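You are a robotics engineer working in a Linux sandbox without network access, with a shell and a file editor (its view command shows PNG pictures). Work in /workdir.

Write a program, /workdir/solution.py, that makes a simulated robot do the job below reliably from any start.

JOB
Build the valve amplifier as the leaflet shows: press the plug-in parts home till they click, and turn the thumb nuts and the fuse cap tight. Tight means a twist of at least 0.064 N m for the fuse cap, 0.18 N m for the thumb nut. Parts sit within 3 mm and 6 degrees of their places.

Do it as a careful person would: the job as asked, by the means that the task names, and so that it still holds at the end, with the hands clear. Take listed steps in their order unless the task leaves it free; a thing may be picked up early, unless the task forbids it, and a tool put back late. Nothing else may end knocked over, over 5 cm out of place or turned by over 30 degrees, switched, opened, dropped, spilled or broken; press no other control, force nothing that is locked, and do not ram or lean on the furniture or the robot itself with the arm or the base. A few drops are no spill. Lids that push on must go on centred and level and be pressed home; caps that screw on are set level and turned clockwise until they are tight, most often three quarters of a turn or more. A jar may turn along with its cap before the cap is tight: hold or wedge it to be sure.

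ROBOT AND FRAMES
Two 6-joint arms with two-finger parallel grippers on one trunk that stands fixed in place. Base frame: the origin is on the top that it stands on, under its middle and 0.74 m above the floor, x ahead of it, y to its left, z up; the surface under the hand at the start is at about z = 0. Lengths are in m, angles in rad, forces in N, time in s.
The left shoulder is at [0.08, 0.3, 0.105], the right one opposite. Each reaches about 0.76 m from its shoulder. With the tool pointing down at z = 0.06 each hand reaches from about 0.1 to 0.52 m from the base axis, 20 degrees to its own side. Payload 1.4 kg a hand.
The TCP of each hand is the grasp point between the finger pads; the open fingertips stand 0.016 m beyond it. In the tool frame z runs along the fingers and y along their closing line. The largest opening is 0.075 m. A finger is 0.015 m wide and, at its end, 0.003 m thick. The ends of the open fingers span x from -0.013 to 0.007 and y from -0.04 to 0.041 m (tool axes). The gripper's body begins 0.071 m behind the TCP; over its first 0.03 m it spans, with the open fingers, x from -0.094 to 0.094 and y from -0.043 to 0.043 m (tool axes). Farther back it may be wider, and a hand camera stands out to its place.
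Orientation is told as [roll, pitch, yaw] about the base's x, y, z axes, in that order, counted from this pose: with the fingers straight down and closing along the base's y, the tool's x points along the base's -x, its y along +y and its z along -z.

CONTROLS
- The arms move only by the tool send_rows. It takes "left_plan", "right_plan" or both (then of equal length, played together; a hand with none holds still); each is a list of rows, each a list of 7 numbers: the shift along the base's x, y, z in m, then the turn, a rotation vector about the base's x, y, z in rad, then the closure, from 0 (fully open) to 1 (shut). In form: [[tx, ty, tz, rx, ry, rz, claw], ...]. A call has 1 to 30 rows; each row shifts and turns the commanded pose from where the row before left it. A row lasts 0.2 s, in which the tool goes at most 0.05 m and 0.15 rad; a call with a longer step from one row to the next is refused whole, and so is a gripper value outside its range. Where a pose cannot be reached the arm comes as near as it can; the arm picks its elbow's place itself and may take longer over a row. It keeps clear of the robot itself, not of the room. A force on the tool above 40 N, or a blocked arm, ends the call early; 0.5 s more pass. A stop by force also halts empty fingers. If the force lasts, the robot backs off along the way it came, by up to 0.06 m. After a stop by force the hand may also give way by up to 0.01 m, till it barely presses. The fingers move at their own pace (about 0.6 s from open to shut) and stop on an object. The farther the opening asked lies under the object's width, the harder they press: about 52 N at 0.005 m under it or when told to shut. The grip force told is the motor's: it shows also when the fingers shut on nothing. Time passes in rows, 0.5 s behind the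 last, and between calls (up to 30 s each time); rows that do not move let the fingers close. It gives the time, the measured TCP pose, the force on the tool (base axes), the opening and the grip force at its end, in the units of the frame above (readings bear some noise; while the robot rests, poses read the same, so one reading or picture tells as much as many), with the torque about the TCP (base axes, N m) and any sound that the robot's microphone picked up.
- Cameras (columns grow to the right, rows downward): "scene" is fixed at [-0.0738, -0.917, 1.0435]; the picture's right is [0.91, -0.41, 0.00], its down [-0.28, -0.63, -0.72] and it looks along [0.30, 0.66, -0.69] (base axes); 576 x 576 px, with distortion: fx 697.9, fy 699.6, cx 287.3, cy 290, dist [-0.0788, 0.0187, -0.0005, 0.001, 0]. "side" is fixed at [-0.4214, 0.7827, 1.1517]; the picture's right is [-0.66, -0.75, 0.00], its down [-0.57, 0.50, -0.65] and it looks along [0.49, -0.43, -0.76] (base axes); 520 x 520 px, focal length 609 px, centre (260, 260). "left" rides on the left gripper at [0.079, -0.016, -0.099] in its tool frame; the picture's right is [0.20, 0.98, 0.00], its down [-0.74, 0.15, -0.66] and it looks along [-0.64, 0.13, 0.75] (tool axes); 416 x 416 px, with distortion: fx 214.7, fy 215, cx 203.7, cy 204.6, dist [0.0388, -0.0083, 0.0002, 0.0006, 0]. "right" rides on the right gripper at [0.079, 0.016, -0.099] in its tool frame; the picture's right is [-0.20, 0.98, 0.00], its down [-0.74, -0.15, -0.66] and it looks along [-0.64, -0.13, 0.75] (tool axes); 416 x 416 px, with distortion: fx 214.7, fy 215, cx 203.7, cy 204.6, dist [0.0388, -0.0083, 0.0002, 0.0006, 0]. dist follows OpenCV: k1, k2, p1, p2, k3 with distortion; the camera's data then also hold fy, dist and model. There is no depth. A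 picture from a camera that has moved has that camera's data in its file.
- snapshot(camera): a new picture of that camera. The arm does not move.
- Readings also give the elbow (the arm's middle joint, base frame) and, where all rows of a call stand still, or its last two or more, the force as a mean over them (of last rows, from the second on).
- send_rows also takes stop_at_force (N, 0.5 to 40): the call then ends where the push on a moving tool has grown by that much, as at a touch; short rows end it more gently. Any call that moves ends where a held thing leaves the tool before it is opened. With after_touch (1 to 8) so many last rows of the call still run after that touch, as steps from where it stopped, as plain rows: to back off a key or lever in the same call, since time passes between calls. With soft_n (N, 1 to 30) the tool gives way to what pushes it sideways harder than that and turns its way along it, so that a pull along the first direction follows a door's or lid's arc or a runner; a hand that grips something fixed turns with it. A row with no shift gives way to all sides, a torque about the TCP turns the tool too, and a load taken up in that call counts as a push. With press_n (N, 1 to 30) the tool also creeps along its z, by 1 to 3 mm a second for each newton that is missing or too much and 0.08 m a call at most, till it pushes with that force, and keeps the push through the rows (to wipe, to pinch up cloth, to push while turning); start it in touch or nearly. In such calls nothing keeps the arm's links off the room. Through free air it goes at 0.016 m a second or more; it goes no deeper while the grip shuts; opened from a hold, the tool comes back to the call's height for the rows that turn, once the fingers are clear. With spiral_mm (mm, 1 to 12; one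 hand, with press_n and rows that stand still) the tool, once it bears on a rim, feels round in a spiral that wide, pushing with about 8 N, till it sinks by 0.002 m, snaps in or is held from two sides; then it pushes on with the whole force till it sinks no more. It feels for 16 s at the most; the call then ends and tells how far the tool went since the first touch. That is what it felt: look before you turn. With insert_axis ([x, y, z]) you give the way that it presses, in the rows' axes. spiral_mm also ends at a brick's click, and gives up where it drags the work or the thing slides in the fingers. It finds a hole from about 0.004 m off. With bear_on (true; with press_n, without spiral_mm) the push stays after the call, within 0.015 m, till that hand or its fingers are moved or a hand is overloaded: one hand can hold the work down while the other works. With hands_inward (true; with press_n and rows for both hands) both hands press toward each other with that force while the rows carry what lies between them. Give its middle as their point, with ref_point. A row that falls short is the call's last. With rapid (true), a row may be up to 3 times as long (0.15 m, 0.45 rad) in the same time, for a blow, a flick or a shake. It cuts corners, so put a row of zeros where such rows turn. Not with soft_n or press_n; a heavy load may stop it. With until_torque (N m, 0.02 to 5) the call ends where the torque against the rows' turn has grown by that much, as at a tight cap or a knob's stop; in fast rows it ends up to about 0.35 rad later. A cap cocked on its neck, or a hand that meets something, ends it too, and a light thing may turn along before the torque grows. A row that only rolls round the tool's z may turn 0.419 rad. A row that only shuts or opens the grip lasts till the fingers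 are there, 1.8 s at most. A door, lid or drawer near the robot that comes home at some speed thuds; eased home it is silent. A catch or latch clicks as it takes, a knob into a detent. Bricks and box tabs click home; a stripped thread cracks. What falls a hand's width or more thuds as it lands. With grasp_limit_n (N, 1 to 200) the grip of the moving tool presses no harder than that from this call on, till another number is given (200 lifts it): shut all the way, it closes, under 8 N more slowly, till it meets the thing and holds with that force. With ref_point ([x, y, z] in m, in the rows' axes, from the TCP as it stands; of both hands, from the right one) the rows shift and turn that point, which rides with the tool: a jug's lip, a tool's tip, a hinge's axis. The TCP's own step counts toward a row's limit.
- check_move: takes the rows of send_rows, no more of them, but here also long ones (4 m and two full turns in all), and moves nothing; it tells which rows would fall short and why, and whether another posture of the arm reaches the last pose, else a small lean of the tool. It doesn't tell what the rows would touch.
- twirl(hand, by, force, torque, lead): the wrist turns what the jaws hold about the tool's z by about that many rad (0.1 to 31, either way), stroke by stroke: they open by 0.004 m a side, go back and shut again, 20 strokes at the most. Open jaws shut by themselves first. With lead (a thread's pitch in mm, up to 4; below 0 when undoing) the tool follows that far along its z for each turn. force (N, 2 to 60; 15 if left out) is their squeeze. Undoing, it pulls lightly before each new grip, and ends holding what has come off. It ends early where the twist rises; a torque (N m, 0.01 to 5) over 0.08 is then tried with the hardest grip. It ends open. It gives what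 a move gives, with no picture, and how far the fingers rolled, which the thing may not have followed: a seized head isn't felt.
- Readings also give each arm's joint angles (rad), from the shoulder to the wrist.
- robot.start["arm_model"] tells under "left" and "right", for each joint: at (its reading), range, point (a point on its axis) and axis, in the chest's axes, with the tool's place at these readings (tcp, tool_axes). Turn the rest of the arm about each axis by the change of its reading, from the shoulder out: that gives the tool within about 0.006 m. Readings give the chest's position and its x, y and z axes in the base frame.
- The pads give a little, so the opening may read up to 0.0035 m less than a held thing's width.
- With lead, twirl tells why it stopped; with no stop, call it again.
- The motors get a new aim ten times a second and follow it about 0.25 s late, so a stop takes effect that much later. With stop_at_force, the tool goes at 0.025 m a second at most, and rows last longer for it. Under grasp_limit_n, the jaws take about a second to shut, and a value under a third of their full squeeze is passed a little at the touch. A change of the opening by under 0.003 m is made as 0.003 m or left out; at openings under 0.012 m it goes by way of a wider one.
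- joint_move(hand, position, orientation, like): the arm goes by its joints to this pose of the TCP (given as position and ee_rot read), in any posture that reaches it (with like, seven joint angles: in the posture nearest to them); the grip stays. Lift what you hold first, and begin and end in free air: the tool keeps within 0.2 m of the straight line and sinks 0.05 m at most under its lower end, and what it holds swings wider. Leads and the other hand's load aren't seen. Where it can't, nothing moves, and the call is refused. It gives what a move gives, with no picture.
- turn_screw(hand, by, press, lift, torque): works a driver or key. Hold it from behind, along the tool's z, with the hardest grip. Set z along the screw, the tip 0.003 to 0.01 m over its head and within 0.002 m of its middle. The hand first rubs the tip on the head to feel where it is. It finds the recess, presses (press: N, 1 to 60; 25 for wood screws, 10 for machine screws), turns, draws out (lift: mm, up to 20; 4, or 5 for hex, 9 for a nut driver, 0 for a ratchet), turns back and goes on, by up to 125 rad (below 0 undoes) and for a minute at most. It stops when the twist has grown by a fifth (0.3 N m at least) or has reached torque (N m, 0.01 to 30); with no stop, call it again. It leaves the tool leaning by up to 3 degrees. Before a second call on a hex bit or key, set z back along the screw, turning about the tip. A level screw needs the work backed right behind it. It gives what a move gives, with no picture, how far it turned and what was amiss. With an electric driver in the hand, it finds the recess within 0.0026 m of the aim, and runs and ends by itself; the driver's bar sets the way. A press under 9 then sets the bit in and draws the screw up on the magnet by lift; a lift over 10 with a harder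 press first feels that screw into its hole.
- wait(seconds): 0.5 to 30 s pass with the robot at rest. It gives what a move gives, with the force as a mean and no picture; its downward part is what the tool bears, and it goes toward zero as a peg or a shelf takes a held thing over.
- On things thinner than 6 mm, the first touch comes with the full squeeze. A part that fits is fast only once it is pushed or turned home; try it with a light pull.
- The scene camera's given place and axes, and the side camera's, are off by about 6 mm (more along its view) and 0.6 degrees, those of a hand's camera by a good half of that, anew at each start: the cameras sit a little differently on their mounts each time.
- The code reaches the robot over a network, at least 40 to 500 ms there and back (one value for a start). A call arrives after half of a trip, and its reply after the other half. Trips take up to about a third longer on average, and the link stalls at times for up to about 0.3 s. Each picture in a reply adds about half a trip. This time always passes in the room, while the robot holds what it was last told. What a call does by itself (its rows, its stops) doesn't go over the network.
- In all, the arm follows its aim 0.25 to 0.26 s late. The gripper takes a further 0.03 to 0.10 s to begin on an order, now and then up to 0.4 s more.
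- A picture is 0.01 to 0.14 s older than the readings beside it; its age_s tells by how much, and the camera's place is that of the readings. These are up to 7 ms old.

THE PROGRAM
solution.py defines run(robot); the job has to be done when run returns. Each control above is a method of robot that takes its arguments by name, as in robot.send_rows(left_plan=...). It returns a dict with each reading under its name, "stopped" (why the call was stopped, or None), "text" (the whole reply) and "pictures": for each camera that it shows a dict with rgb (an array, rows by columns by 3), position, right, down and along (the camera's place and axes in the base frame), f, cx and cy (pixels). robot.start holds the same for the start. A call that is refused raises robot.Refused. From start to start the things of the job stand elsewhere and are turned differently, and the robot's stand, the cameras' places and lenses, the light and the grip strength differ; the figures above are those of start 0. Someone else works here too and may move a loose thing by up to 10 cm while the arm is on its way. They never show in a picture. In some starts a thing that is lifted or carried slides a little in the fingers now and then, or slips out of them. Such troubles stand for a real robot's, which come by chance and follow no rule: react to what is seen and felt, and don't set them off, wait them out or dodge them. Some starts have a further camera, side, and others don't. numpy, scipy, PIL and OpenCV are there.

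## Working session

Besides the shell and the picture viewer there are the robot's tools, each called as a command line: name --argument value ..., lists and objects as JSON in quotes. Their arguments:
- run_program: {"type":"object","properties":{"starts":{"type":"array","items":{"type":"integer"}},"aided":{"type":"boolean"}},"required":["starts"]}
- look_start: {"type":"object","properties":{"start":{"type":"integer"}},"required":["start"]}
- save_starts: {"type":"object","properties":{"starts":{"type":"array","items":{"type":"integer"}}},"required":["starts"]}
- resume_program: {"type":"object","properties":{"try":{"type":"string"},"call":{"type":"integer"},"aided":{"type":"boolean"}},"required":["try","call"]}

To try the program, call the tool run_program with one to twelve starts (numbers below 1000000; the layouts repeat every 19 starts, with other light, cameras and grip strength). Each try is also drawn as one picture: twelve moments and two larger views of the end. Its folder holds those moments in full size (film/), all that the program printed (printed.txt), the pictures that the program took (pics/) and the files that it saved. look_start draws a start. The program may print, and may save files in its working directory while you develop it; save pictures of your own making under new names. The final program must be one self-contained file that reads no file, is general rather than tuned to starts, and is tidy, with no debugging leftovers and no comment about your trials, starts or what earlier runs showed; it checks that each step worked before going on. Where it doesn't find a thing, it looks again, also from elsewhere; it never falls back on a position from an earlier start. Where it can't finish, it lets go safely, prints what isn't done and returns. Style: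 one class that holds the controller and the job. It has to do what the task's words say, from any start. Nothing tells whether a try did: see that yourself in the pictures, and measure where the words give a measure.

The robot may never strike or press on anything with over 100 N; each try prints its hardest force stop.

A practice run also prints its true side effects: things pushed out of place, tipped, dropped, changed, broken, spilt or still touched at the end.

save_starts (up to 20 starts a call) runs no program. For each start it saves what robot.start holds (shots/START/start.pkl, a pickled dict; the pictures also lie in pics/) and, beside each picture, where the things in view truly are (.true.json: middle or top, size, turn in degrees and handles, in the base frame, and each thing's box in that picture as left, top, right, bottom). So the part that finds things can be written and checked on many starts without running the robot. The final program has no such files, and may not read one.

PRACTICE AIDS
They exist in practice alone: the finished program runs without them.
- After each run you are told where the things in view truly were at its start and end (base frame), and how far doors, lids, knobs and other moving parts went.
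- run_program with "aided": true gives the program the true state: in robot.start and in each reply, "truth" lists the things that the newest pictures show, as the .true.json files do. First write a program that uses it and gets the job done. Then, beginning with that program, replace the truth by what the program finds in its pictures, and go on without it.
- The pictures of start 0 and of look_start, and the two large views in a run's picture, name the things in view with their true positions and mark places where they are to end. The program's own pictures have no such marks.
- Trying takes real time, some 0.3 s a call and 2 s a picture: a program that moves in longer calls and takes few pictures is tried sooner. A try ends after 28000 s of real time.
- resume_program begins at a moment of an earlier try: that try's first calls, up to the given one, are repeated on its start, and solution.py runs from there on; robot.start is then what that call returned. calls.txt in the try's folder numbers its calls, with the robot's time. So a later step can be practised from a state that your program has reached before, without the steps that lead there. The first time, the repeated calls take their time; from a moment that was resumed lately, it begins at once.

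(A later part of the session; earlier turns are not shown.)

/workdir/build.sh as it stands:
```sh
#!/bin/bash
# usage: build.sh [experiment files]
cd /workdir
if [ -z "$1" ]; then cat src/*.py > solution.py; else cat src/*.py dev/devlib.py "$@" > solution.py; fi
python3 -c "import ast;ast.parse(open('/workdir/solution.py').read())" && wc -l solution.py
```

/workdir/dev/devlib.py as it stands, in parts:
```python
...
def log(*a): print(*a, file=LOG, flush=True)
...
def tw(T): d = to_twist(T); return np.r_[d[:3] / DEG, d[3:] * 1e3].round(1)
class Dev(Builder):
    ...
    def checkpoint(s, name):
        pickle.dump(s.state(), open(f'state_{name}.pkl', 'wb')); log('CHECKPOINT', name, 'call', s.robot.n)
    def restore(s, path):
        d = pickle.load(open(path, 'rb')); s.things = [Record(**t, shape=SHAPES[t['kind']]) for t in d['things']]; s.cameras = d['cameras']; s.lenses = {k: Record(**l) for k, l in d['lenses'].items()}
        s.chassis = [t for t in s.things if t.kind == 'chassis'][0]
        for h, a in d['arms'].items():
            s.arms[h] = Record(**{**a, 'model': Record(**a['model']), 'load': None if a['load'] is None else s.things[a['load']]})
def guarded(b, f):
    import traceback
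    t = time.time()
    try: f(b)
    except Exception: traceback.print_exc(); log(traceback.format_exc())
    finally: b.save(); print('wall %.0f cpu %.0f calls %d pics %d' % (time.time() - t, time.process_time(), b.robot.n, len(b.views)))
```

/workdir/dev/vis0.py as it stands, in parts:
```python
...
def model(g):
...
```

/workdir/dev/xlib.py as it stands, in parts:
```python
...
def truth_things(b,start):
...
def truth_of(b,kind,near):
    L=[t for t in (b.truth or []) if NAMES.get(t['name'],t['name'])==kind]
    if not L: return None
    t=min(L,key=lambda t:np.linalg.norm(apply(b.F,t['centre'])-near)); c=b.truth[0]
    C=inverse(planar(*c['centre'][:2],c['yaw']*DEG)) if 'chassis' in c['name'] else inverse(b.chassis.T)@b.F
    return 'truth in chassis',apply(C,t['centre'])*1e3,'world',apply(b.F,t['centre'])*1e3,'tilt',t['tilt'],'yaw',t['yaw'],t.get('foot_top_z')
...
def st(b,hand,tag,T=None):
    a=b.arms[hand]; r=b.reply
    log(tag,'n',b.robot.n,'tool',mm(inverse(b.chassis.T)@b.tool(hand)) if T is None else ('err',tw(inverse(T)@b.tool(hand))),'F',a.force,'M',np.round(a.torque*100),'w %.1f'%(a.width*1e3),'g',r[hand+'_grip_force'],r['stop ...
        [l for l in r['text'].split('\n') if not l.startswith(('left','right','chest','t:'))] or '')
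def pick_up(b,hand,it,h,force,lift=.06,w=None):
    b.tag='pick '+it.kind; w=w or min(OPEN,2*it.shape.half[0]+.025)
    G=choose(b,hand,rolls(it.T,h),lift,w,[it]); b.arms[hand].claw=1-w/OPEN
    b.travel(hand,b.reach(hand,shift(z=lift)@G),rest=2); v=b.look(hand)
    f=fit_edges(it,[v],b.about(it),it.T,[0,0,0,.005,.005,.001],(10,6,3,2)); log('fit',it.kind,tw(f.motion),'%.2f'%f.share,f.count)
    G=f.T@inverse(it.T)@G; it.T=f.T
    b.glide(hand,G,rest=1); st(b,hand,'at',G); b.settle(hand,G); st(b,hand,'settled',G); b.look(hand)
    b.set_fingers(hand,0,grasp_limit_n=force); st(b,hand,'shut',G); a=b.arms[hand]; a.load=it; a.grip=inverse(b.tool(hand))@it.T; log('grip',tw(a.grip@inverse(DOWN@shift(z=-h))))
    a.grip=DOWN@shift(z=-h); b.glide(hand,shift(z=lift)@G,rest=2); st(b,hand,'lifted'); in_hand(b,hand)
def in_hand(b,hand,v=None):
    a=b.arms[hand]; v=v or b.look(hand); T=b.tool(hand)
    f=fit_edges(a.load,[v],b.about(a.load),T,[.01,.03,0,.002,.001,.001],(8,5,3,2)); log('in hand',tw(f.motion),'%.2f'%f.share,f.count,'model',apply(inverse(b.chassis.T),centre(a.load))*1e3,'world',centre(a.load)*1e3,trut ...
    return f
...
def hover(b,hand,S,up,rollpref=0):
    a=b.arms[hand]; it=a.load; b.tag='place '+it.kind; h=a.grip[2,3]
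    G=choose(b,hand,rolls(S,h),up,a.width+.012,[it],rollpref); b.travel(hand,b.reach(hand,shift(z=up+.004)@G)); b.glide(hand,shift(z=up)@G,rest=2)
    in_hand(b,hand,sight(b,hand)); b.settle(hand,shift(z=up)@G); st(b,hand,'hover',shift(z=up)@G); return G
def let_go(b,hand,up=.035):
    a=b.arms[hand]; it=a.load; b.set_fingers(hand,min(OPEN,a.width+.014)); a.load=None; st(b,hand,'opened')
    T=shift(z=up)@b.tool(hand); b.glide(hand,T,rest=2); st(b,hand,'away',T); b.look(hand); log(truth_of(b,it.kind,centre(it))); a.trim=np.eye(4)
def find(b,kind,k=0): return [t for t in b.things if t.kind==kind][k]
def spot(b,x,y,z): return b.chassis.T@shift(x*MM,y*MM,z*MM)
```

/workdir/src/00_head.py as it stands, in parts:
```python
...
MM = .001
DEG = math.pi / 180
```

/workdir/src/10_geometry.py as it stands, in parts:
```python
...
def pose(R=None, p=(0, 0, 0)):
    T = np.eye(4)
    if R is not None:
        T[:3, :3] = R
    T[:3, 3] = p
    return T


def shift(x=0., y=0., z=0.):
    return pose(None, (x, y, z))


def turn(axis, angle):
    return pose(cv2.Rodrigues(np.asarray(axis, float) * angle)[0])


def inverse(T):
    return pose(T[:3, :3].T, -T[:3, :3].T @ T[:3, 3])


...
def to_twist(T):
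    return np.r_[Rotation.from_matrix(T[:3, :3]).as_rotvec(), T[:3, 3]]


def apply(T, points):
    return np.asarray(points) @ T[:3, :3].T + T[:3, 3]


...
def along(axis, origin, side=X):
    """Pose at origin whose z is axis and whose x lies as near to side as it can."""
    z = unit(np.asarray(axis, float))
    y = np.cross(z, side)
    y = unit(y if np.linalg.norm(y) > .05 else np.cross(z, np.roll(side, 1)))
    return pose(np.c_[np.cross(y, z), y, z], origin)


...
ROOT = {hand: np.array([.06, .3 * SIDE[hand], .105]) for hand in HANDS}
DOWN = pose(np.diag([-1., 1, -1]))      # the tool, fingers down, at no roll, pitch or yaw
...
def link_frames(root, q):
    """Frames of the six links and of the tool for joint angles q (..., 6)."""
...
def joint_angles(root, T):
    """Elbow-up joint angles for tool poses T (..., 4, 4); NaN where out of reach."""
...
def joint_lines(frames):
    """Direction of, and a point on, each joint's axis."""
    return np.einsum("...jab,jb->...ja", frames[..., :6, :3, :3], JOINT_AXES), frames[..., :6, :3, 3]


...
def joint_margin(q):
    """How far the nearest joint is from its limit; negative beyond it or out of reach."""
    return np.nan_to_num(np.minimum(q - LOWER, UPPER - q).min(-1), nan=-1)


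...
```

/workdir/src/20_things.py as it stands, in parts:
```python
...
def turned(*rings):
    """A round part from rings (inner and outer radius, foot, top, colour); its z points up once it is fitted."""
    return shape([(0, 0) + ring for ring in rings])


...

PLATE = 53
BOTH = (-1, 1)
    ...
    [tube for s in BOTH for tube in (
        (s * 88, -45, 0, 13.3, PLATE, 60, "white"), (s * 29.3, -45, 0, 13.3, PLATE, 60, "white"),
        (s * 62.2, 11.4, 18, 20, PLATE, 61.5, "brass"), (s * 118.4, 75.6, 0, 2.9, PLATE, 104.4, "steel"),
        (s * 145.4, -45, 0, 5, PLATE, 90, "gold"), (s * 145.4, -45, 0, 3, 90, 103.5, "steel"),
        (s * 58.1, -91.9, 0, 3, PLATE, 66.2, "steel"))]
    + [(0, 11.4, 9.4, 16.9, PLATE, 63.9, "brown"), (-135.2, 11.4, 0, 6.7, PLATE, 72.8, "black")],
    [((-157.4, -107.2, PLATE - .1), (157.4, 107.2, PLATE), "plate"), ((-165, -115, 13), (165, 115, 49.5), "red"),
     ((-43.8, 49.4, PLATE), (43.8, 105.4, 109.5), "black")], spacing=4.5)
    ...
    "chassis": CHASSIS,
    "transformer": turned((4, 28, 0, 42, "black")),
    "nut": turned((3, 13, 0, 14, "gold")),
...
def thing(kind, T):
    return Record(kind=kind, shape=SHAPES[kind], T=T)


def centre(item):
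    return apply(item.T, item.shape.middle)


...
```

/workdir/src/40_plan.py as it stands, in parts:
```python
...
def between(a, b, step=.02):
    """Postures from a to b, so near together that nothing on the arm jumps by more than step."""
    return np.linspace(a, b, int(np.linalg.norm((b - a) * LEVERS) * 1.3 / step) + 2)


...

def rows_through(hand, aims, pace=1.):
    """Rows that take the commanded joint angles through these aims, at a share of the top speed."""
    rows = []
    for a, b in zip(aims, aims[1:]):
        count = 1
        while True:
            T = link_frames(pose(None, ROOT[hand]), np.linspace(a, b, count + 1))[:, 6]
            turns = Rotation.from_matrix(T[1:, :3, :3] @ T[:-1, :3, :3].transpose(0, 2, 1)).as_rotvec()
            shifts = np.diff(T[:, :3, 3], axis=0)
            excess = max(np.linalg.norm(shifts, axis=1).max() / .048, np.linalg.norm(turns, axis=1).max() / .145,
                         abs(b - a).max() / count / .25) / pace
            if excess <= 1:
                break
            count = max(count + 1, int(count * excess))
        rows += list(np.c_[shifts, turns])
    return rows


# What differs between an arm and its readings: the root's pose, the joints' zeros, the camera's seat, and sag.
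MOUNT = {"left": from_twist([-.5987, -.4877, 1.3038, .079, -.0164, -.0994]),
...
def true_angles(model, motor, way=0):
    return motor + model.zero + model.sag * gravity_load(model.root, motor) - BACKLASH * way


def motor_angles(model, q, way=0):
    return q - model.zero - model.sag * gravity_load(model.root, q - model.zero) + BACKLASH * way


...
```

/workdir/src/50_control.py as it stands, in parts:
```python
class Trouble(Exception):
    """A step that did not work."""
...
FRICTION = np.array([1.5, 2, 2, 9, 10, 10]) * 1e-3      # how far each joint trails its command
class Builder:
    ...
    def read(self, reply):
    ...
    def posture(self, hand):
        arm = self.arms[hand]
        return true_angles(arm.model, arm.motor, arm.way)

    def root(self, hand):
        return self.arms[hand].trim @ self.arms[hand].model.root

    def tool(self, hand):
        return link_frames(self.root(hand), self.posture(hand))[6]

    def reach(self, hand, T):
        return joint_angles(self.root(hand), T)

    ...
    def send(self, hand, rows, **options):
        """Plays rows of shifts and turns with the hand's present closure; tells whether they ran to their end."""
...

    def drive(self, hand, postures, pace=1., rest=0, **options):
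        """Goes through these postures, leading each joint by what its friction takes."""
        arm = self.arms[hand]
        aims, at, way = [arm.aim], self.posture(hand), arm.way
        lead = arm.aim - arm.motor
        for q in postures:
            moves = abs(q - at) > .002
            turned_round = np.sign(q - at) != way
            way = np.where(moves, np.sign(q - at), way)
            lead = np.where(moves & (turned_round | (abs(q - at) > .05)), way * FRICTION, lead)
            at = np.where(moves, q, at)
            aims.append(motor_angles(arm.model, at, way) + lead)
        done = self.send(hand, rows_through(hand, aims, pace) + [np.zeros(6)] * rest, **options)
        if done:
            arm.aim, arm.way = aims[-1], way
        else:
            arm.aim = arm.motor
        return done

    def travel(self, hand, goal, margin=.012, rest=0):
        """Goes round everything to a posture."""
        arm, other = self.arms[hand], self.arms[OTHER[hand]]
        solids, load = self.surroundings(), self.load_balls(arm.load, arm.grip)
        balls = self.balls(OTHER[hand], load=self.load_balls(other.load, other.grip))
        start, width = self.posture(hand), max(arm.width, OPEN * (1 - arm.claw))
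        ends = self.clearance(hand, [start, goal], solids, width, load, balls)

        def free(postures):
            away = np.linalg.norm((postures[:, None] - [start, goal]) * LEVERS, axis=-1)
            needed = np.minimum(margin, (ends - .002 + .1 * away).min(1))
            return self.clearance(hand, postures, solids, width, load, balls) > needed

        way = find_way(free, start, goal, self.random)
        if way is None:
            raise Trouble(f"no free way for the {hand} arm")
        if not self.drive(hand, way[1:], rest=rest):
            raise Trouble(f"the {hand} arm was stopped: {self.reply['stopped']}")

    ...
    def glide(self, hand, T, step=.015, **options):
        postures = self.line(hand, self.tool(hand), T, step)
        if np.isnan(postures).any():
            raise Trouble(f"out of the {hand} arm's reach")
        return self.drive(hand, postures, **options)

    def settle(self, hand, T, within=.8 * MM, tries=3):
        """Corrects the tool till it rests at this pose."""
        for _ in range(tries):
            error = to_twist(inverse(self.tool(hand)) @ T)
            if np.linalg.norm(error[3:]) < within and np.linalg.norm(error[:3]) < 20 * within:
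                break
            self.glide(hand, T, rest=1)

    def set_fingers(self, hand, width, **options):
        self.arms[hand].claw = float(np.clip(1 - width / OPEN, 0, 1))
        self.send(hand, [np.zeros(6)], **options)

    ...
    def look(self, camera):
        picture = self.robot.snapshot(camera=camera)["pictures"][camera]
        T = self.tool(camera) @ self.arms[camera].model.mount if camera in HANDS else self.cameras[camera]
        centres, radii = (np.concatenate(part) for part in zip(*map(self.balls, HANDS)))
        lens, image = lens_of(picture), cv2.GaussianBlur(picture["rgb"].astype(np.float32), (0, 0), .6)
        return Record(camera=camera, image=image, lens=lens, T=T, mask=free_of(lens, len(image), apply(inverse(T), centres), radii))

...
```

View /workdir/v/b.png

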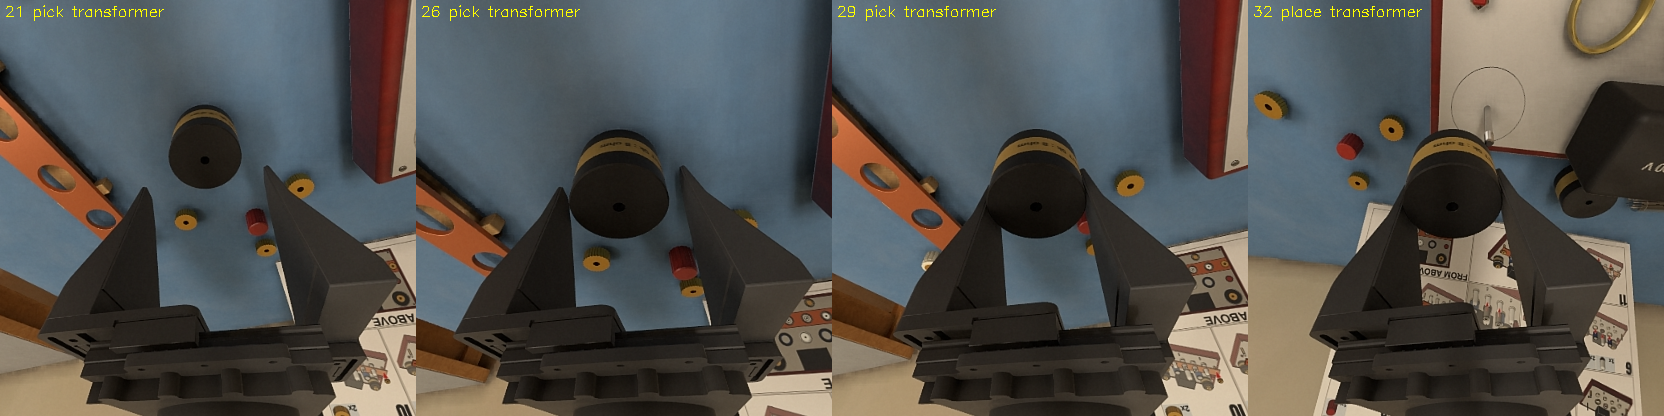

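```bash
cd /workdir; python3 - <<'E'
s=open('src/40_plan.py').read()
a=s.index('def rows_through'); b=s.index('# What differs')
s=s[:a]+'''def rows_between(hand, a, b, pace=1.):
    """Rows that take the commanded joint angles from a to b at a share of the top speed, starting and ending gently."""
    count = 1
    while True:
        steps = np.minimum(np.minimum(np.arange(count), np.arange(count)[::-1]) + 1, 2.5)
        T = link_frames(pose(None, ROOT[hand]), a + np.outer(np.r_[0, steps.cumsum()] / steps.sum(), b - a))[:, 6]
        turns = Rotation.from_matrix(T[1:, :3, :3] @ T[:-1, :3, :3].transpose(0, 2, 1)).as_rotvec()
        shifts = np.diff(T[:, :3, 3], axis=0)
        speed = np.maximum(np.linalg.norm(shifts, axis=1) / .048, np.linalg.norm(turns, axis=1) / .145)
        if max((speed * 2.5 / steps).max(), abs(b - a).max() * 10 / steps.sum()) <= pace:
            return list(np.c_[shifts, turns])
        count += 1


'''+s[b:]
open('src/40_plan.py','w').write(s)
s=open('src/50_control.py').read()
s=s.replace('''        done = self.send(hand, rows_through(hand, aims, pace) + [np.zeros(6)] * rest, **options)''','''        rows = [row for a, b in zip(aims, aims[1:]) for row in rows_between(hand, a, b, pace)]
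        done = self.send(hand, rows + [np.zeros(6)] * rest, **options)''')
open('src/50_control.py','w').write(s)
E
cat > dev/x3.py <<'E'
def taus(b,h):
    a=b.arms[h]; f=link_frames(pose(None,ROOT[h]),a.motor); ax,pt=joint_lines(f); return (ax*(np.cross(f[6,:3,3]-pt,a.force)+a.torque)).sum(1)
def job(b):
    b.restore('/workdir/runs/006_start16/state_cal.pkl'); b.things+=truth_things(b,16); h='right'; a=b.arms[h]
    b.things.append(thing('leaflet',shift(.58,-.07,0)@turn(Y,.4)))
    T0=pose(DOWN[:3,:3],(.27,-.33,.06)); a.claw=.9; b.travel(h,b.reach(h,T0),rest=2); T0=shift(z=-.04)@T0; b.glide(h,T0,rest=2)
    def rep(t): log(t,tw(inverse(T0)@b.tool(h)),'F',a.force,'tau',np.round(taus(b,h),2).tolist(),'lag',((a.motor-a.aim)*1e3).round(),b.reply['stopped'] or '',[l for l in b.reply['text'].split('\n') if not l.startswith(('left','right','chest','t:'))] or '')
    def mv(d,**kw):
        b.send(h,[np.r_[np.array(d)*MM,0,0,0],np.zeros(6),np.zeros(6)],**kw); a.aim=joint_angles(pose(None,ROOT[h]),shift(*np.array(d)*MM)@link_frames(pose(None,ROOT[h]),a.aim)[6]); rep(d)
    rep('start')
    for k in range(10):
        mv([0,0,-2])
        if a.force[2]>28: break
    for j in range(3): mv([0,0,3])
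    mv([0,0,15]); mv([0,0,-8])
    b.send(h,[np.zeros(6)]*10,press_n=15,insert_axis=[0,0,-1]); rep('press 15')
    b.send(h,[np.zeros(6)]*10,press_n=25,insert_axis=[0,0,-1]); rep('press 25')
    mv([0,0,0]); mv([0,0,15]); a.aim=a.motor
    b.glide(h,shift(z=.005)@T0); b.send(h,[[0,0,-.003,0,0,0]]*8,stop_at_force=6); rep('stop 6'); a.aim=a.motor; mv([0,0,15])
    b.glide(h,shift(z=.06)@T0); a.claw=0
    it=find(b,'transformer',1); pick_up(b,h,it,.023,40); G=hover(b,h,spot(b,118.4,75.6,53),.060); b.checkpoint('hov')
    for z in (47,40,20,3,-1):
        T=shift(z=z*MM)@G; b.glide(h,T,step=.01,rest=1); st(b,h,f'down {z}',T)
        if b.tool(h)[2,3]-T[2,3]>.004: return
    let_go(b,h); b.checkpoint('tr')
    it=find(b,'nut',0); pick_up(b,h,it,.019,20); G=hover(b,h,spot(b,118.4,75.6,95),.018,-1.); b.checkpoint('nut')
    for z in (11,8,6):
        T=shift(z=z*MM)@G; b.glide(h,T,step=.003,rest=1); st(b,h,f'down {z}',T)
    b.look(h)
    for k in range(2):
        b.reply=b.read(b.robot.twirl(hand=h,by=9.,lead=1.5,torque=.25)); st(b,h,'twirl',G); log(b.arms[h].motor); b.look(h); log(truth_of(b,'nut',centre(it)))
def run(robot): guarded(Dev(robot), job)
E
sed -i 's/b.travel(hand,b.reach(hand,shift(z=up+.004)@G))/b.travel(hand,b.reach(hand,shift(z=up+.008)@G))/' dev/xlib.py
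./build.sh dev/xlib.py dev/x3.py
```

```text
1045 solution.py
```

resume_program --try "006_start16" --call 45 --aided true

```text
start 16: the program ran to its end; ended at 145 s after 40 calls; force stops 0; side effects: kit chassis is still touched; picture: runs/008_start16/film.png
truly, at the start (base frame, m): amplifier chassis middle [0.32, -0.07, 0.055], turned -90.0 degrees; output transformer middle [0.49, -0.052, 0.021], turned 141.0 degrees; output transformer middle [0.357, -0.348, 0.021], turned -149.0 degrees; valve guard middle [0.299, -0.487, 0.017], turned -2.0 degrees; rectifier valve middle [0.563, 0.187, 0.015], turned 36.0 degrees; fuse cap middle [0.473, -0.336, 0.012], turned -5.0 degrees; input valve middle [0.286, 0.122, 0.011], turned -26.0 degrees; output valve middle [0.506, 0.06, 0.011], turned -174.0 degrees; screening can middle [0.085, 0.066, 0.013], turned 81.0 degrees; capacitor middle [0.547, 0.323, 0.018], turned 151.0 degrees; fluted knob middle [0.46, -0.554, 0.01], turned 18.0 degrees; thumb nut middle [0.436, -0.41, 0.007], turned -96.0 degrees; thumb nut middle [0.529, -0.34, 0.007], turned 152.0 degrees; input valve middle [0.443, 0.329, 0.011], turned 43.0 degrees; output valve middle [0.163, 0.283, 0.011], turned 133.0 degrees; screening can middle [0.255, 0.249, 0.013], turned -44.0 degrees
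truly, at the end (base frame, m): amplifier chassis middle [0.32, -0.07, 0.055], turned -90.0 degrees; output transformer middle [0.49, -0.052, 0.021], turned 141.0 degrees; output transformer middle [0.398, -0.352, 0.021], turned 174.0 degrees; valve guard middle [0.299, -0.487, 0.017], turned -2.0 degrees; rectifier valve middle [0.563, 0.187, 0.015], turned 36.0 degrees; fuse cap middle [0.473, -0.336, 0.012], turned -5.0 degrees; input valve middle [0.286, 0.122, 0.011], turned -26.0 degrees; output valve middle [0.506, 0.06, 0.011], turned -174.0 degrees; screening can middle [0.085, 0.066, 0.013], turned 81.0 degrees; capacitor middle [0.547, 0.323, 0.018], turned 151.0 degrees; fluted knob middle [0.46, -0.554, 0.01], turned 18.0 degrees; thumb nut middle [0.436, -0.41, 0.007], turned -96.0 degrees; thumb nut middle [0.529, -0.34, 0.007], turned 152.0 degrees; input valve middle [0.443, 0.329, 0.011], turned 43.0 degrees; output valve middle [0.163, 0.283, 0.011], turned 133.0 degrees; screening can middle [0.255, 0.249, 0.013], turned -44.0 degrees
wall 38 cpu 1 calls 40 pics 4
```

```bash
cd /workdir; cut -c1-420 runs/008_start16/log.txt | sed "s/array//g; s/  */ /g"
```

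```text
start [ 0.3 -0.2 -0.4 -1.9 -0.3 1. ] F [-4.6 0.7 -0.9] tau [0.08, 0.62, 1.83, 1.12, 0.12, -0.02] lag [ -7. -5. 7. 1. 6. -13.] 
[0, 0, -2] [ 0.3 -0.2 -0.3 -2.6 -0.4 2.8] F [ 1.8 -0.1 3.2] tau [0.06, -0.77, -1.21, -0.28, 0.06, -0.04] lag [ -7. -2. 3. 3. 5. -11.] 
[0, 0, -2] [ 0.3 -0.1 -0.4 -2.6 -0.1 3.2] F [ 0.3 -1.8 9.7] tau [-0.33, -1.87, -1.87, 0.37, -0.25, -0.13] lag [ -6. -4. -2. 11. 6. -12.] 
[0, 0, -2] [ 0.3 -0.1 -0.4 -2.6 -0.2 3.2] F [ 1.5 -1.8 14.3] tau [-0.33, -2.85, -3.1, 0.31, -0.19, -0.11] lag [ -5. -8. -6. 19. 5. -12.] 
[0, 0, -2] [ 0.3 0. -0.4 -2.1 0.1 3.7] F [ 3. -1.2 21.6] tau [-0.1, -4.44, -4.97, 0.24, -0.09, -0.14] lag [ -4. -11. -10. 28. 5. -10.] 
[0, 0, -2] [ 0.5 0.4 -0.3 -0.6 -0.1 4.8] F [ 1.5 -0.8 24.5] tau [-0.08, -4.9, -4.98, 0.71, -0.08, -0.11] lag [ -3. -13. -11. 36. 0. -8.] 
[0, 0, -2] [ 0.5 0.8 -0.4 0.4 0.3 6.1] F [ 1.2 -1.8 26.9] tau [-0.35, -5.33, -5.27, 0.91, -0.26, -0.1] lag [ -2. -10. -15. 46. 1. -8.] 
[0, 0, -2] [ 0.5 0.9 -0.4 0.8 0.3 6.9] F [ 4.1 -1.4 29.1] tau [-0.16, -5.93, -6.58, 0.42, -0.14, -0.11] lag [ -2. -12. -17. 52. 1. -8.] 
[0, 0, 3] [ 0.6 0.6 -0.4 0.3 0.8 6. ] F [ 1.3 -0.9 26.4] tau [-0.16, -5.25, -5.24, 0.84, -0.11, -0.06] lag [ 2. -13. -9. 38. -1. -5.] 
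[0, 0, 3] [ 0.6 0.3 -0.4 -1.4 0.3 4.3] F [ 3.7 0.2 21.3] tau [0.17, -4.4, -5.07, 0.14, 0.1, -0.04] lag [ 0. -8. -10. 29. -1. -6.] 
[0, 0, 3] [ 0.7 0. -0.4 -2.6 0.1 3.5] F [ 1.5 -0.7 13.1] tau [-0.1, -2.73, -2.97, 0.16, -0.09, -0.05] lag [ 0. -6. -4. 15. -1. -7.] 
[0, 0, 15] [ 0.7 -0.2 -0.4 -4.7 0. -5.9] F [ 0.4 0.4 -4.1] tau [0.17, 0.75, 0.61, -0.3, 0.09, -0.05] lag [ -3. 9. 4. -11. -1. -6.] 
[0, 0, -8] [ 0.7 -0.3 -0.4 -4.6 -0.1 -0.5] F [-1.6 -1. 1.3] tau [-0.25, -0.1, 0.31, 0.44, -0.21, -0.05] lag [-4. 4. -0. -2. -1. -7.] 
press 15 [ 0.7 -0. -0.4 -3.6 0.1 3.3] F [ 3.3 0.3 16.3] tau [0.18, -3.43, -4.06, -0.02, 0.05, -0.03] lag [ -3. 11. 10. -15. -1. -7.] 
press 25 [ 0.6 0.5 -0.4 -1. 0.3 5.2] F [ 4.7 0.7 26.8] tau [0.29, -5.53, -6.35, 0.2, 0.16, -0.01] lag [ -3. 14. 17. -16. -1. -7.] 
[0, 0, 0] [ 0.6 0.5 -0.4 -1. 0.3 5.2] F [ 3.4 0.1 25.6] tau [0.11, -5.23, -5.74, 0.39, 0.04, -0.01] lag [ -3. 14. 17. -16. -1. -7.] 
[0, 0, 15] [ 0.7 -0.3 -0.5 -4.4 0.3 -1.1] F [ 0.4 0.2 -3.8] tau [0.08, 0.71, 0.57, -0.25, 0.07, -0.02] lag [ -2. 25. 39. -64. -1. -7.] 
stop 6 [0. 0.1 0. 0.7 0.5 2.6] F [3.8 0.8 1.3] tau [0.21, -0.55, -1.51, -0.8, 0.14, 0.1] lag [ 2. 13. 23. -32. -11. 12.] stopped in row 6 (right hand): the force on the tool changed by as much as was asked; the commanded pose now lies on the row's line, as far along as the tool got ["stopped in row 6 (right hand): the force on the tool changed by as much as was asked; the commanded pose now lies on the row's li
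[0, 0, 15] [ 0.1 0. -0. -0.7 0.5 -10.9] F [ 0.1 0.6 -2.4] tau [0.11, 0.39, 0.37, -0.18, 0.08, 0.05] lag [ 1. 6. -1. -7. -1. 0.] 
fit transformer [ 0. -0. 0. 0.1 1.9 0.4] 0.71 175
at n 25 tool ('err', ([-0.3, 0. , 0.1, -1.3, 0.9, 1.8])) F [-1.7 -0.3 2.9] M [7. 9. 6.] w 74.9 g 0.0 
settled n 28 tool ('err', ([ 0.3, -0.2, 0.2, -0.5, 0.7, -0.3])) F [ 6.2 -1. -0.7] M [ 5. -1. 6.] w 74.9 g 0.1 
shut n 30 tool ('err', ([ 0.2, 0. , 0.4, 0.3, -0.3, -0.1])) F [3. 0.1 0.5] M [ 7. -2. -4.] w 55.7 g 32.7 
grip [ -0.1 0.2 134.6 -0.3 0.3 0.1]
lifted n 31 tool [277.4 38.6 83.3] F [ 1.8 -0.2 -0.8] M [-2. -2. -4.] w 23.3 g 0.1 stopped in row 6 (right hand): the held thing left the tool; the commanded pose is now the measured one ['stopped in row 6 (right hand): the held thing left the tool; the commanded pose is now the measured one']
in hand [ 0.2 -2.5 -0. -1.9 -1.6 0.1] 0.20 132 model [277.3 38.6 81.3] world [ 355.3 -348.5 81.3] ('truth in chassis', ([282., 78., 21.]), 'world', ([ 394.7, -353.3, 21. ]), 'tilt', 0, 'yaw', 174.0, [0.0, 0.042])
sight [-0.6 -0.1 0.2 0.6 -0.4 0.5] 0.58 274
in hand [-0. -1.6 0. -0.1 0.4 0.2] 0.16 135 model [118.7 75.3 130.7] world [ 392.3 -190. 130.7] ('truth in chassis', ([282., 78., 21.]), 'world', ([ 394.7, -353.3, 21. ]), 'tilt', 0, 'yaw', 174.0, [0.0, 0.042])
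hover n 38 tool ('err', ([ 0.1, -0.2, 0.1, -1. , -0.2, 1. ])) F [6.7 2.3 2.5] M [2. 8. 5.] w 0.0 g 27.8 
CHECKPOINT hov call 38
down 47 n 39 tool ('err', ([ 0.2, 0.2, 0.2, -0.3, 0. , 0.4])) F [8.6 3. 2.8] M [3. 7. 4.] w 0.0 g 27.9 
down 40 n 40 tool ('err', ([ 0. , -1. , 0.2, -0.3, 0.2, -5.1])) F [ 6.7 1.8 13. ] M [-6. 7. -7.] w 0.0 g 27.6 
```

```bash
cd /workdir; python3 - <<'E'
s=open('dev/x3.py').read()
a=s.index("    T0=pose("); b=s.index("    it=find(b,'transformer'")
s=s[:a]+s[b:]
open('dev/x3.py','w').write(s)
s=open('dev/xlib.py').read()
s=s.replace("st(b,hand,'lifted'); in_hand(b,hand)","st(b,hand,'lifted'); in_hand(b,hand)\n    if b.reply['stopped']: raise Trouble('lost')")
s=s.replace("r['stopped'] or '',\n","\n").replace("[l for l in r['text']","[l[:150] for l in r['text']")
open('dev/xlib.py','w').write(s)
E
./build.sh dev/xlib.py dev/x3.py
```

```text
1031 solution.py
```

resume_program --try "006_start16" --call 45 --aided true

```text
start 16: the program ran to its end; ended at 196 s after 47 calls; force stops 0; side effects: kit nut0 is still touched; picture: runs/009_start16/film.png
truly, at the start (base frame, m): amplifier chassis middle [0.32, -0.07, 0.055], turned -90.0 degrees; output transformer middle [0.49, -0.052, 0.021], turned 141.0 degrees; output transformer middle [0.357, -0.348, 0.021], turned -149.0 degrees; valve guard middle [0.299, -0.487, 0.017], turned -2.0 degrees; rectifier valve middle [0.563, 0.187, 0.015], turned 36.0 degrees; fuse cap middle [0.473, -0.336, 0.012], turned -5.0 degrees; input valve middle [0.286, 0.122, 0.011], turned -26.0 degrees; output valve middle [0.506, 0.06, 0.011], turned -174.0 degrees; screening can middle [0.085, 0.066, 0.013], turned 81.0 degrees; capacitor middle [0.547, 0.323, 0.018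], turned 151.0 degrees; fluted knob middle [0.46, -0.554, 0.01], turned 18.0 degrees; thumb nut middle [0.436, -0.41, 0.007], turned -96.0 degrees; thumb nut middle [0.529, -0.34, 0.007], turned 152.0 degrees; input valve middle [0.443, 0.329, 0.011], turned 43.0 degrees; output valve middle [0.163, 0.283, 0.011], turned 133.0 degrees; screening can middle [0.255, 0.249, 0.013], turned -44.0 degrees
truly, at the end (base frame, m): amplifier chassis middle [0.32, -0.07, 0.055], turned -90.0 degrees; output transformer middle [0.49, -0.052, 0.021], turned 141.0 degrees; output transformer middle [0.395, -0.189, 0.073], turned -119.0 degrees; valve guard middle [0.299, -0.487, 0.017], turned -2.0 degrees; rectifier valve middle [0.563, 0.187, 0.015], turned 36.0 degrees; fuse cap middle [0.473, -0.336, 0.012], turned -5.0 degrees; input valve middle [0.286, 0.122, 0.011], turned -26.0 degrees; output valve middle [0.506, 0.06, 0.011], turned -174.0 degrees; screening can middle [0.085, 0.066, 0.013], turned 81.0 degrees; capacitor middle [0.547, 0.323, 0.018], turned 151.0 degrees; fluted knob middle [0.46, -0.554, 0.01], turned 18.0 degrees; thumb nut middle [0.395, -0.188, 0.107], turned -158.0 degrees; thumb nut middle [0.529, -0.34, 0.007], turned 152.0 degrees; input valve middle [0.443, 0.329, 0.011], turned 43.0 degrees; output valve middle [0.163, 0.283, 0.011], turned 133.0 degrees; screening can middle [0.255, 0.249, 0.013], turned -44.0 degrees
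wall 96 cpu 1 calls 47 pics 12
```

```bash
cd /workdir; cut -c1-420 runs/009_start16/log.txt | sed "s/array//g; s/  */ /g"
```

```text
fit transformer [ 0. 0. 0. -0.5 2. 0.2] 0.71 176
at n 3 tool ('err', ([ 0.1, -0.4, 0.2, -3.3, 0.5, 0.8])) F [-3.6 0.9 1.3] M [8. 4. 5.] w 74.9 g 0.1 
settled n 6 tool ('err', ([-0.1, 0.2, -0.2, 1.2, 0.6, 0.7])) F [ 4.5 -1.1 -1.3] M [-4. -1. 2.] w 74.9 g 0.0 
shut n 8 tool ('err', ([0. , 0.3, 0.2, 0.9, 0.3, 0.1])) F [ 4.1 -0.9 1.7] M [-15. -1. 5.] w 55.7 g 32.7 
grip [ -0.4 -0.1 134.8 -0.9 -0.3 -0.1]
lifted n 9 tool [278.1 41.5 78.8] F [ 0.3 0. -8.5] M [-8. -3. -4.] w 55.7 g 32.5 
in hand [-0. -0.8 0. -1. -0. -0.9] 0.80 106 model [278.1 41.5 76.8] world [ 358.3 -349.3 76.8] ('truth in chassis', ([277., 43., 76.]), 'world', ([ 359.7, -348.2, 76. ]), 'tilt', 1, 'yaw', -149.0, [0.054, 0.097])
sight [-0.5 -0.2 0.1 -0.2 0.6 1. ] 0.59 272
in hand [ 0. -0.9 -0. -1. 0. -0.9] 0.81 106 model [116.5 79.5 130.2] world [ 396.6 -187.8 130.2] ('truth in chassis', ([115., 80., 131.]), 'world', ([ 397.1, -186.3, 131. ]), 'tilt', 1, 'yaw', -120.0, [0.109, 0.153])
hover n 15 tool ('err', ([ 0.3, 0.1, 0.2, 0. , 0.4, -0.2])) F [-9.7 -1.9 -9.6] M [ 6. -1. -7.] w 55.7 g 32.3 
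CHECKPOINT hov call 15
down 47 n 16 tool ('err', ([-0. , 0.3, -0. , -0. , 0.2, 4.3])) F [ 9.6 4.2 -3. ] M [-10. 3. -4.] w 55.7 g 32.7 
down 40 n 17 tool ('err', ([-0.2, 0.3, -0.1, -0.3, -0.3, -0.2])) F [ 2.9 2.3 -5.7] M [-6. 3. -4.] w 55.7 g 31.9 
down 20 n 18 tool ('err', ([-0.1, -0.3, 0.5, -0.3, -0.2, 1.1])) F [ 9.3 3.1 -2.8] M [7. 9. 7.] w 55.7 g 32.1 
down 3 n 19 tool ('err', ([-0.3, -0.2, 0.2, -0.1, -0.5, -0.4])) F [-1.1 1.4 -1.8] M [-9. 3. -6.] w 55.7 g 32.2 
down -1 n 20 tool ('err', ([ 0.1, 0.1, -0.2, -0.2, 0.4, -0.7])) F [-1.6 -1. -1.7] M [ 2. 1. -2.] w 55.7 g 32.4 
opened n 21 tool [118.6 75.9 75.6] F [-0.3 0.3 0.5] M [ 5. 3. -8.] w 69.6 g 0.1 
away n 22 tool ('err', ([ 0.3, 0.5, -0.2, 1.7, -0.7, 1.2])) F [-0.6 0.1 -4. ] M [ 5. -2. -3.] w 69.6 g 0.0 
('truth in chassis', ([118., 76., 73.]), 'world', ([ 393. , -189.3, 73. ]), 'tilt', 0, 'yaw', -120.0, [0.052, 0.094])
CHECKPOINT tr call 23
fit nut [ 0. -0. -0. 1.7 1.5 -0.4] 0.79 82
at n 26 tool ('err', ([ 0.1, -0.5, 0.1, -0.6, -0.3, 1. ])) F [-0.1 0.9 1.9] M [ 8. 2. -8.] w 50.6 g 0.0 
settled n 29 tool ('err', ([ 0.2, -0.2, 0.4, -0.7, 0.5, 0.5])) F [ 7.9 -3.1 -0.5] M [6. 3. 5.] w 50.6 g 0.0 
shut n 31 tool ('err', ([ 0.2, -0.4, 0.4, -1.6, 0.3, 0.2])) F [ 2.2 -1.6 0.7] M [3. 3. 1.] w 24.7 g 15.8 
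grip [ 0.1 0.5 74.6 1.6 -0.3 -0.2]
lifted n 32 tool [340.8 117.5 78.3] F [-3.4 1.2 -1.8] M [-4. -6. -4.] w 24.7 g 16.5 
in hand [ 0. -0.3 0. 0. -0.3 0. ] 0.32 47 model [340.7 117.5 66.3] world [ 434.1 -412.1 66.3] ('truth in chassis', ([339., 115., 67.]), 'world', ([ 431.6, -410.4, 67. ]), 'tilt', 0, 'yaw', -95.0, [0.06, 0.074])
sight [-0. 0. -0.1 0.1 0.1 -0.3] 0.73 644
in hand [ 0.1 -0.4 -0. -0.8 -0.6 0.6] 0.43 49 model [116.7 77.4 120.1] world [ 394.4 -188. 120.1] ('truth in chassis', ([119., 77., 121.]), 'world', ([ 394. , -190.3, 121. ]), 'tilt', 0, 'yaw', 16.0, [0.114, 0.129])
hover n 39 tool ('err', ([ 0. , 0.2, 0.2, -0.1, 0.6, -0.7])) F [4. 1.1 1.3] M [ 7. -2. 2.] w 24.7 g 17.1 
CHECKPOINT nut call 39
down 11 n 40 tool ('err', ([-0. , -0.4, -0.1, -2.2, 0.3, 1.8])) F [8. 2. 1.2] M [-4. 4. -6.] w 24.7 g 16.7 
down 8 n 41 tool ('err', ([ 0.1, 0. , -0. , 0.2, -0.3, -1. ])) F [1.4 1.6 0.3] M [-6. 0. 2.] w 24.7 g 16.5 
down 6 n 42 tool ('err', ([ 0.3, -0.1, -0.1, -0.4, -0.3, -2.4])) F [4.8 4.5 6.8] M [-3. 8. -1.] w 24.7 g 16.3 
twirl n 44 tool ('err', ([ 1. , 1.1, -161.3, 8.5, 2.1, 1.1])) F [0.1 2.8 0.8] M [-8. 1. 1.] w 24.5 g 13.6 ['fingers rolled: 3.019', 'strokes: 5', 'stopped: the arm has no room for the strokes']
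[0.2 0.2 1.7 1.3 0. 2.1]
('truth in chassis', ([118., 75., 107.]), 'world', ([ 392. , -189.3, 107. ]), 'tilt', 0, 'yaw', -154.0, [0.1, 0.114])
twirl n 46 tool ('err', ([ -0.1, -0.2, -160.3, 16.8, 7.7, 2.7])) F [-2. -1.1 -0.4] M [-1. -1. -1.] w 0.0 g 10.2 ['fingers rolled: 0.017', 'strokes: 1', 'stopped: the grip shut on nothing']
[ 0.2 0.2 1.7 1.3 -0. 2.1]
('truth in chassis', ([118., 75., 107.]), 'world', ([ 392. , -189.3, 107. ]), 'tilt', 0, 'yaw', -158.0, [0.1, 0.114])
```

```bash
cd /workdir; python3 - <<'E'
s=open('src/40_plan.py').read()
a=s.index('def rows_between'); b=s.index('# What differs')
s=s[:a]+'''def rows_along(hand, aims, pace=1.):
    """Rows that take the commanded joint angles through these aims, starting and ending gently."""
    def rows(q):
        T = link_frames(pose(None, ROOT[hand]), q)[:, 6]
        return np.c_[np.diff(T[:, :3, 3], axis=0),
                     Rotation.from_matrix(T[1:, :3, :3] @ T[:-1, :3, :3].transpose(0, 2, 1)).as_rotvec()]

    aims = np.vstack([between(a, b, .01)[:-1] for a, b in zip(aims, aims[1:])] + [aims[-1]])
    fine = rows(aims)
    needed = np.max([np.linalg.norm(fine[:, :3], axis=1) / .048, np.linalg.norm(fine[:, 3:], axis=1) / .145,
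                     abs(np.diff(aims, axis=0)).max(1) / .25], axis=0)
    time = np.r_[0, np.cumsum(needed / pace + 1e-9)]
    for count in itertools.count(1):
        steps = np.minimum(np.minimum(np.arange(count), np.arange(count)[::-1]) + 1, 2.5) / 2.5
        if steps.sum() >= time[-1]:
            marks = np.r_[0, steps.cumsum()] * time[-1] / steps.sum()
            return list(rows(np.array([np.interp(marks, time, joint) for joint in aims.T]).T))


'''+s[b:]
open('src/40_plan.py','w').write(s)
s=open('src/50_control.py').read()
a=s.index('    def drive('); b=s.index('    def travel(')
s=s[:a]+'''    def drive(self, hand, *legs, pace=1., rest=0, touch=False, **options):
        """Goes through legs of postures, leading each joint by what its friction takes.

        In free air the command is then known from where the arm got to; in touch it is kept as it was given.
        """
        arm = self.arms[hand]
        aim, way, rows = arm.aim, arm.way, []
        at = true_angles(arm.model, aim - way * FRICTION, way)
        for leg in legs:
            aims = [aim]
            for q in leg:
                moves = abs(q - at) > .002
                way, at = np.where(moves, np.sign(q - at), way), np.where(moves, q, at)
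                aims.append(motor_angles(arm.model, at, way) + way * FRICTION)
            aim, rows = aims[-1], rows + rows_along(hand, aims, pace)
        done = self.send(hand, rows + [np.zeros(6)] * rest, **options)
        if not done:
            arm.aim = arm.motor
        else:
            arm.way, arm.aim = way, aim if touch else arm.motor + way * FRICTION
        return done

'''+s[b:]
s=s.replace("self.drive(hand, way[1:], rest=rest)","self.drive(hand, *[[q] for q in way[1:]], rest=rest)")
a=s.index('    def settle('); b=s.index('    def set_fingers(')
s=s[:a]+'''    def settle(self, hand, T, tip=0., within=.7 * MM, tries=3):
        """Corrects the tool till the point that lies tip beyond it rests where this pose puts it."""
        for _ in range(tries):
            q, now = self.posture(hand), self.tool(hand)
            point, error = apply(now, tip * Z), apply(T, tip * Z) - apply(now, tip * Z)
            if np.linalg.norm(to_twist(inverse(now) @ T)[:3]) > 1.2 * DEG or np.linalg.norm(error) > 5 * MM:
                self.glide(hand, T, rest=1)
            elif np.linalg.norm(error) > within:
                axes, points = joint_lines(link_frames(self.root(hand), q))
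                q[:3] += np.linalg.solve(np.cross(axes, point - points)[:3].T, error)
                self.drive(hand, [q], rest=1)

'''+s[b:]
s=s.replace("moves = abs(q - at) > .002","moves = abs(q - at) > FRICTION / 3")
open('src/50_control.py','w').write(s)
s=open('src/20_things.py').read()
for x,y in (("PLATE = 53","PLATE = 52"),("PLATE, 60,","PLATE, 59,"),("PLATE, 61.5","PLATE, 60.5"),("104.4","103.4"),("PLATE, 90,","PLATE, 89,"),("3, 90, 103.5","3, 89, 103"),("66.2","65.2"),("63.9","62.9"),("72.8","71.8"),("-115, 13), (165, 115, 49.5)","-115, 12), (165, 115, 48.5)"),("109.5","108.5")):
    assert x in s,x; s=s.replace(x,y)
s=s.replace('''turned((4, 28, 0, 42, "black"))''','''turned((4, 28, 0, 14, "black"), (4, 28, 14, 28, "gold"), (4, 28, 28, 42, "black"))''')
open('src/20_things.py','w').write(s)
E
cat > dev/x4.py <<'E'
def sweep(b,h,G,a0,a1,z0,z1,**kw):
    n=int(abs(a1-a0)/.15)+1
    P=np.array([shift(z=z0+(z1-z0)*k/n)@G@turn(Z,a0+(a1-a0)*k/n) for k in range(1,n+1)]); q=b.reach(h,P); assert (joint_margin(q-b.arms[h].model.zero)>0).all(),q
    r=b.drive(h,q,**kw); return r
def job(b):
    b.restore('/workdir/runs/009_start16/state_nut.pkl'); truth_things(b,16); h='right'; a=b.arms[h]; it=a.load; b.reply=b.robot.start
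    a.aim=a.motor+a.way*FRICTION
    G=spot(b,118.4,75.6,95)@shift(z=.019); G[:3,:3]=b.tool(h)[:3,:3]; G=along(-Z,G[:3,3],G[:3,0]); log(a.motor)
    z=.006; b.glide(h,shift(z=z)@G,pace=.3,touch=True,rest=1); st(b,h,'down',G); ang=0
    for k in range(8):
        for part in range(2):
            ok=sweep(b,h,G,ang,ang+1,z,z-.0005,touch=True,until_torque=.15,rest=1); ang+=1; z-=.0005; st(b,h,'turn',G)
            if not ok: break
        b.look(h); log(truth_of(b,'nut',centre(it))[1::2])
        if not ok: break
        b.set_fingers(h,.034); z=b.tool(h)[2,3]-G[2,3]; sweep(b,h,G,ang,0,z,z,pace=2,rapid=True,rest=1); ang=0; b.settle(h,shift(z=z)@G); st(b,h,'back',G); b.set_fingers(h,0); st(b,h,'shut',G); z-=.0005
    b.checkpoint('tight')
    for force in (20,200):
        b.set_fingers(h,.034); z=b.tool(h)[2,3]-G[2,3]; ang=to_twist(inverse(G)@b.tool(h))[2]; sweep(b,h,G,ang,0,z,z,rest=1); ang=0; b.settle(h,shift(z=z)@G); b.set_fingers(h,0,grasp_limit_n=force); st(b,h,'shut',G)
        for k in range(7):
            sweep(b,h,G,ang,ang+.06,z,z,touch=True,rest=2); ang+=.06; st(b,h,'more',G)
        b.look(h); log(truth_of(b,'nut',centre(it))[1::2])
def run(robot): guarded(Dev(robot), job)
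E
./build.sh dev/xlib.py dev/x4.py; grep -n . runs/009_start16/calls.txt | sed -n '1,2p;38,40p;83,85p'
```

```text
1048 solution.py
1:1 2.0 s send_rows
2:2 4.0 s send_rows
38:38 81.8 s snapshot
39:39 85.1 s send_rows
40:40 85.1 s snapshot
83:83 139.2 s send_rows
84:84 140.3 s send_rows
85:85 141.9 s send_rows
```

resume_program --try "009_start16" --call 84 --aided true

```text
start 16: the program ran to its end; ended at 305 s after 97 calls; force stops 0; side effects: kit chassis is still touched; picture: runs/010_start16/film.png
truly, at the start (base frame, m): amplifier chassis middle [0.32, -0.07, 0.055], turned -90.0 degrees; output transformer middle [0.49, -0.052, 0.021], turned 141.0 degrees; output transformer middle [0.357, -0.348, 0.021], turned -149.0 degrees; valve guard middle [0.299, -0.487, 0.017], turned -2.0 degrees; rectifier valve middle [0.563, 0.187, 0.015], turned 36.0 degrees; fuse cap middle [0.473, -0.336, 0.012], turned -5.0 degrees; input valve middle [0.286, 0.122, 0.011], turned -26.0 degrees; output valve middle [0.506, 0.06, 0.011], turned -174.0 degrees; screening can middle [0.085, 0.066, 0.013], turned 81.0 degrees; capacitor middle [0.547, 0.323, 0.018], turned 151.0 degrees; fluted knob middle [0.46, -0.554, 0.01], turned 18.0 degrees; thumb nut middle [0.436, -0.41, 0.007], turned -96.0 degrees; thumb nut middle [0.529, -0.34, 0.007], turned 152.0 degrees; input valve middle [0.443, 0.329, 0.011], turned 43.0 degrees; output valve middle [0.163, 0.283, 0.011], turned 133.0 degrees; screening can middle [0.255, 0.249, 0.013], turned -44.0 degrees
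truly, at the end (base frame, m): amplifier chassis middle [0.32, -0.07, 0.055], turned -90.0 degrees; ceramic fuse middle [0.32, 0.18, 0.024], turned -90.0 degrees; output transformer middle [0.49, -0.052, 0.021], turned 141.0 degrees; output transformer middle [0.395, -0.189, 0.073], turned -120.0 degrees; valve guard middle [0.299, -0.487, 0.017], turned -2.0 degrees; rectifier valve middle [0.563, 0.187, 0.015], turned 36.0 degrees; fuse cap middle [0.473, -0.336, 0.012], turned -5.0 degrees; input valve middle [0.286, 0.122, 0.011], turned -26.0 degrees; output valve middle [0.506, 0.06, 0.011], turned -174.0 degrees; screening can middle [0.085, 0.066, 0.013], turned 81.0 degrees; capacitor middle [0.547, 0.323, 0.018], turned 151.0 degrees; fluted knob middle [0.46, -0.554, 0.01], turned 18.0 degrees; thumb nut middle [0.369, -0.3, 0.007], turned -91.0 degrees; thumb nut middle [0.529, -0.34, 0.007], turned 152.0 degrees; input valve middle [0.443, 0.329, 0.011], turned 43.0 degrees; output valve middle [0.163, 0.283, 0.011], turned 133.0 degrees
wall 173 cpu 1 calls 97 pics 10
```

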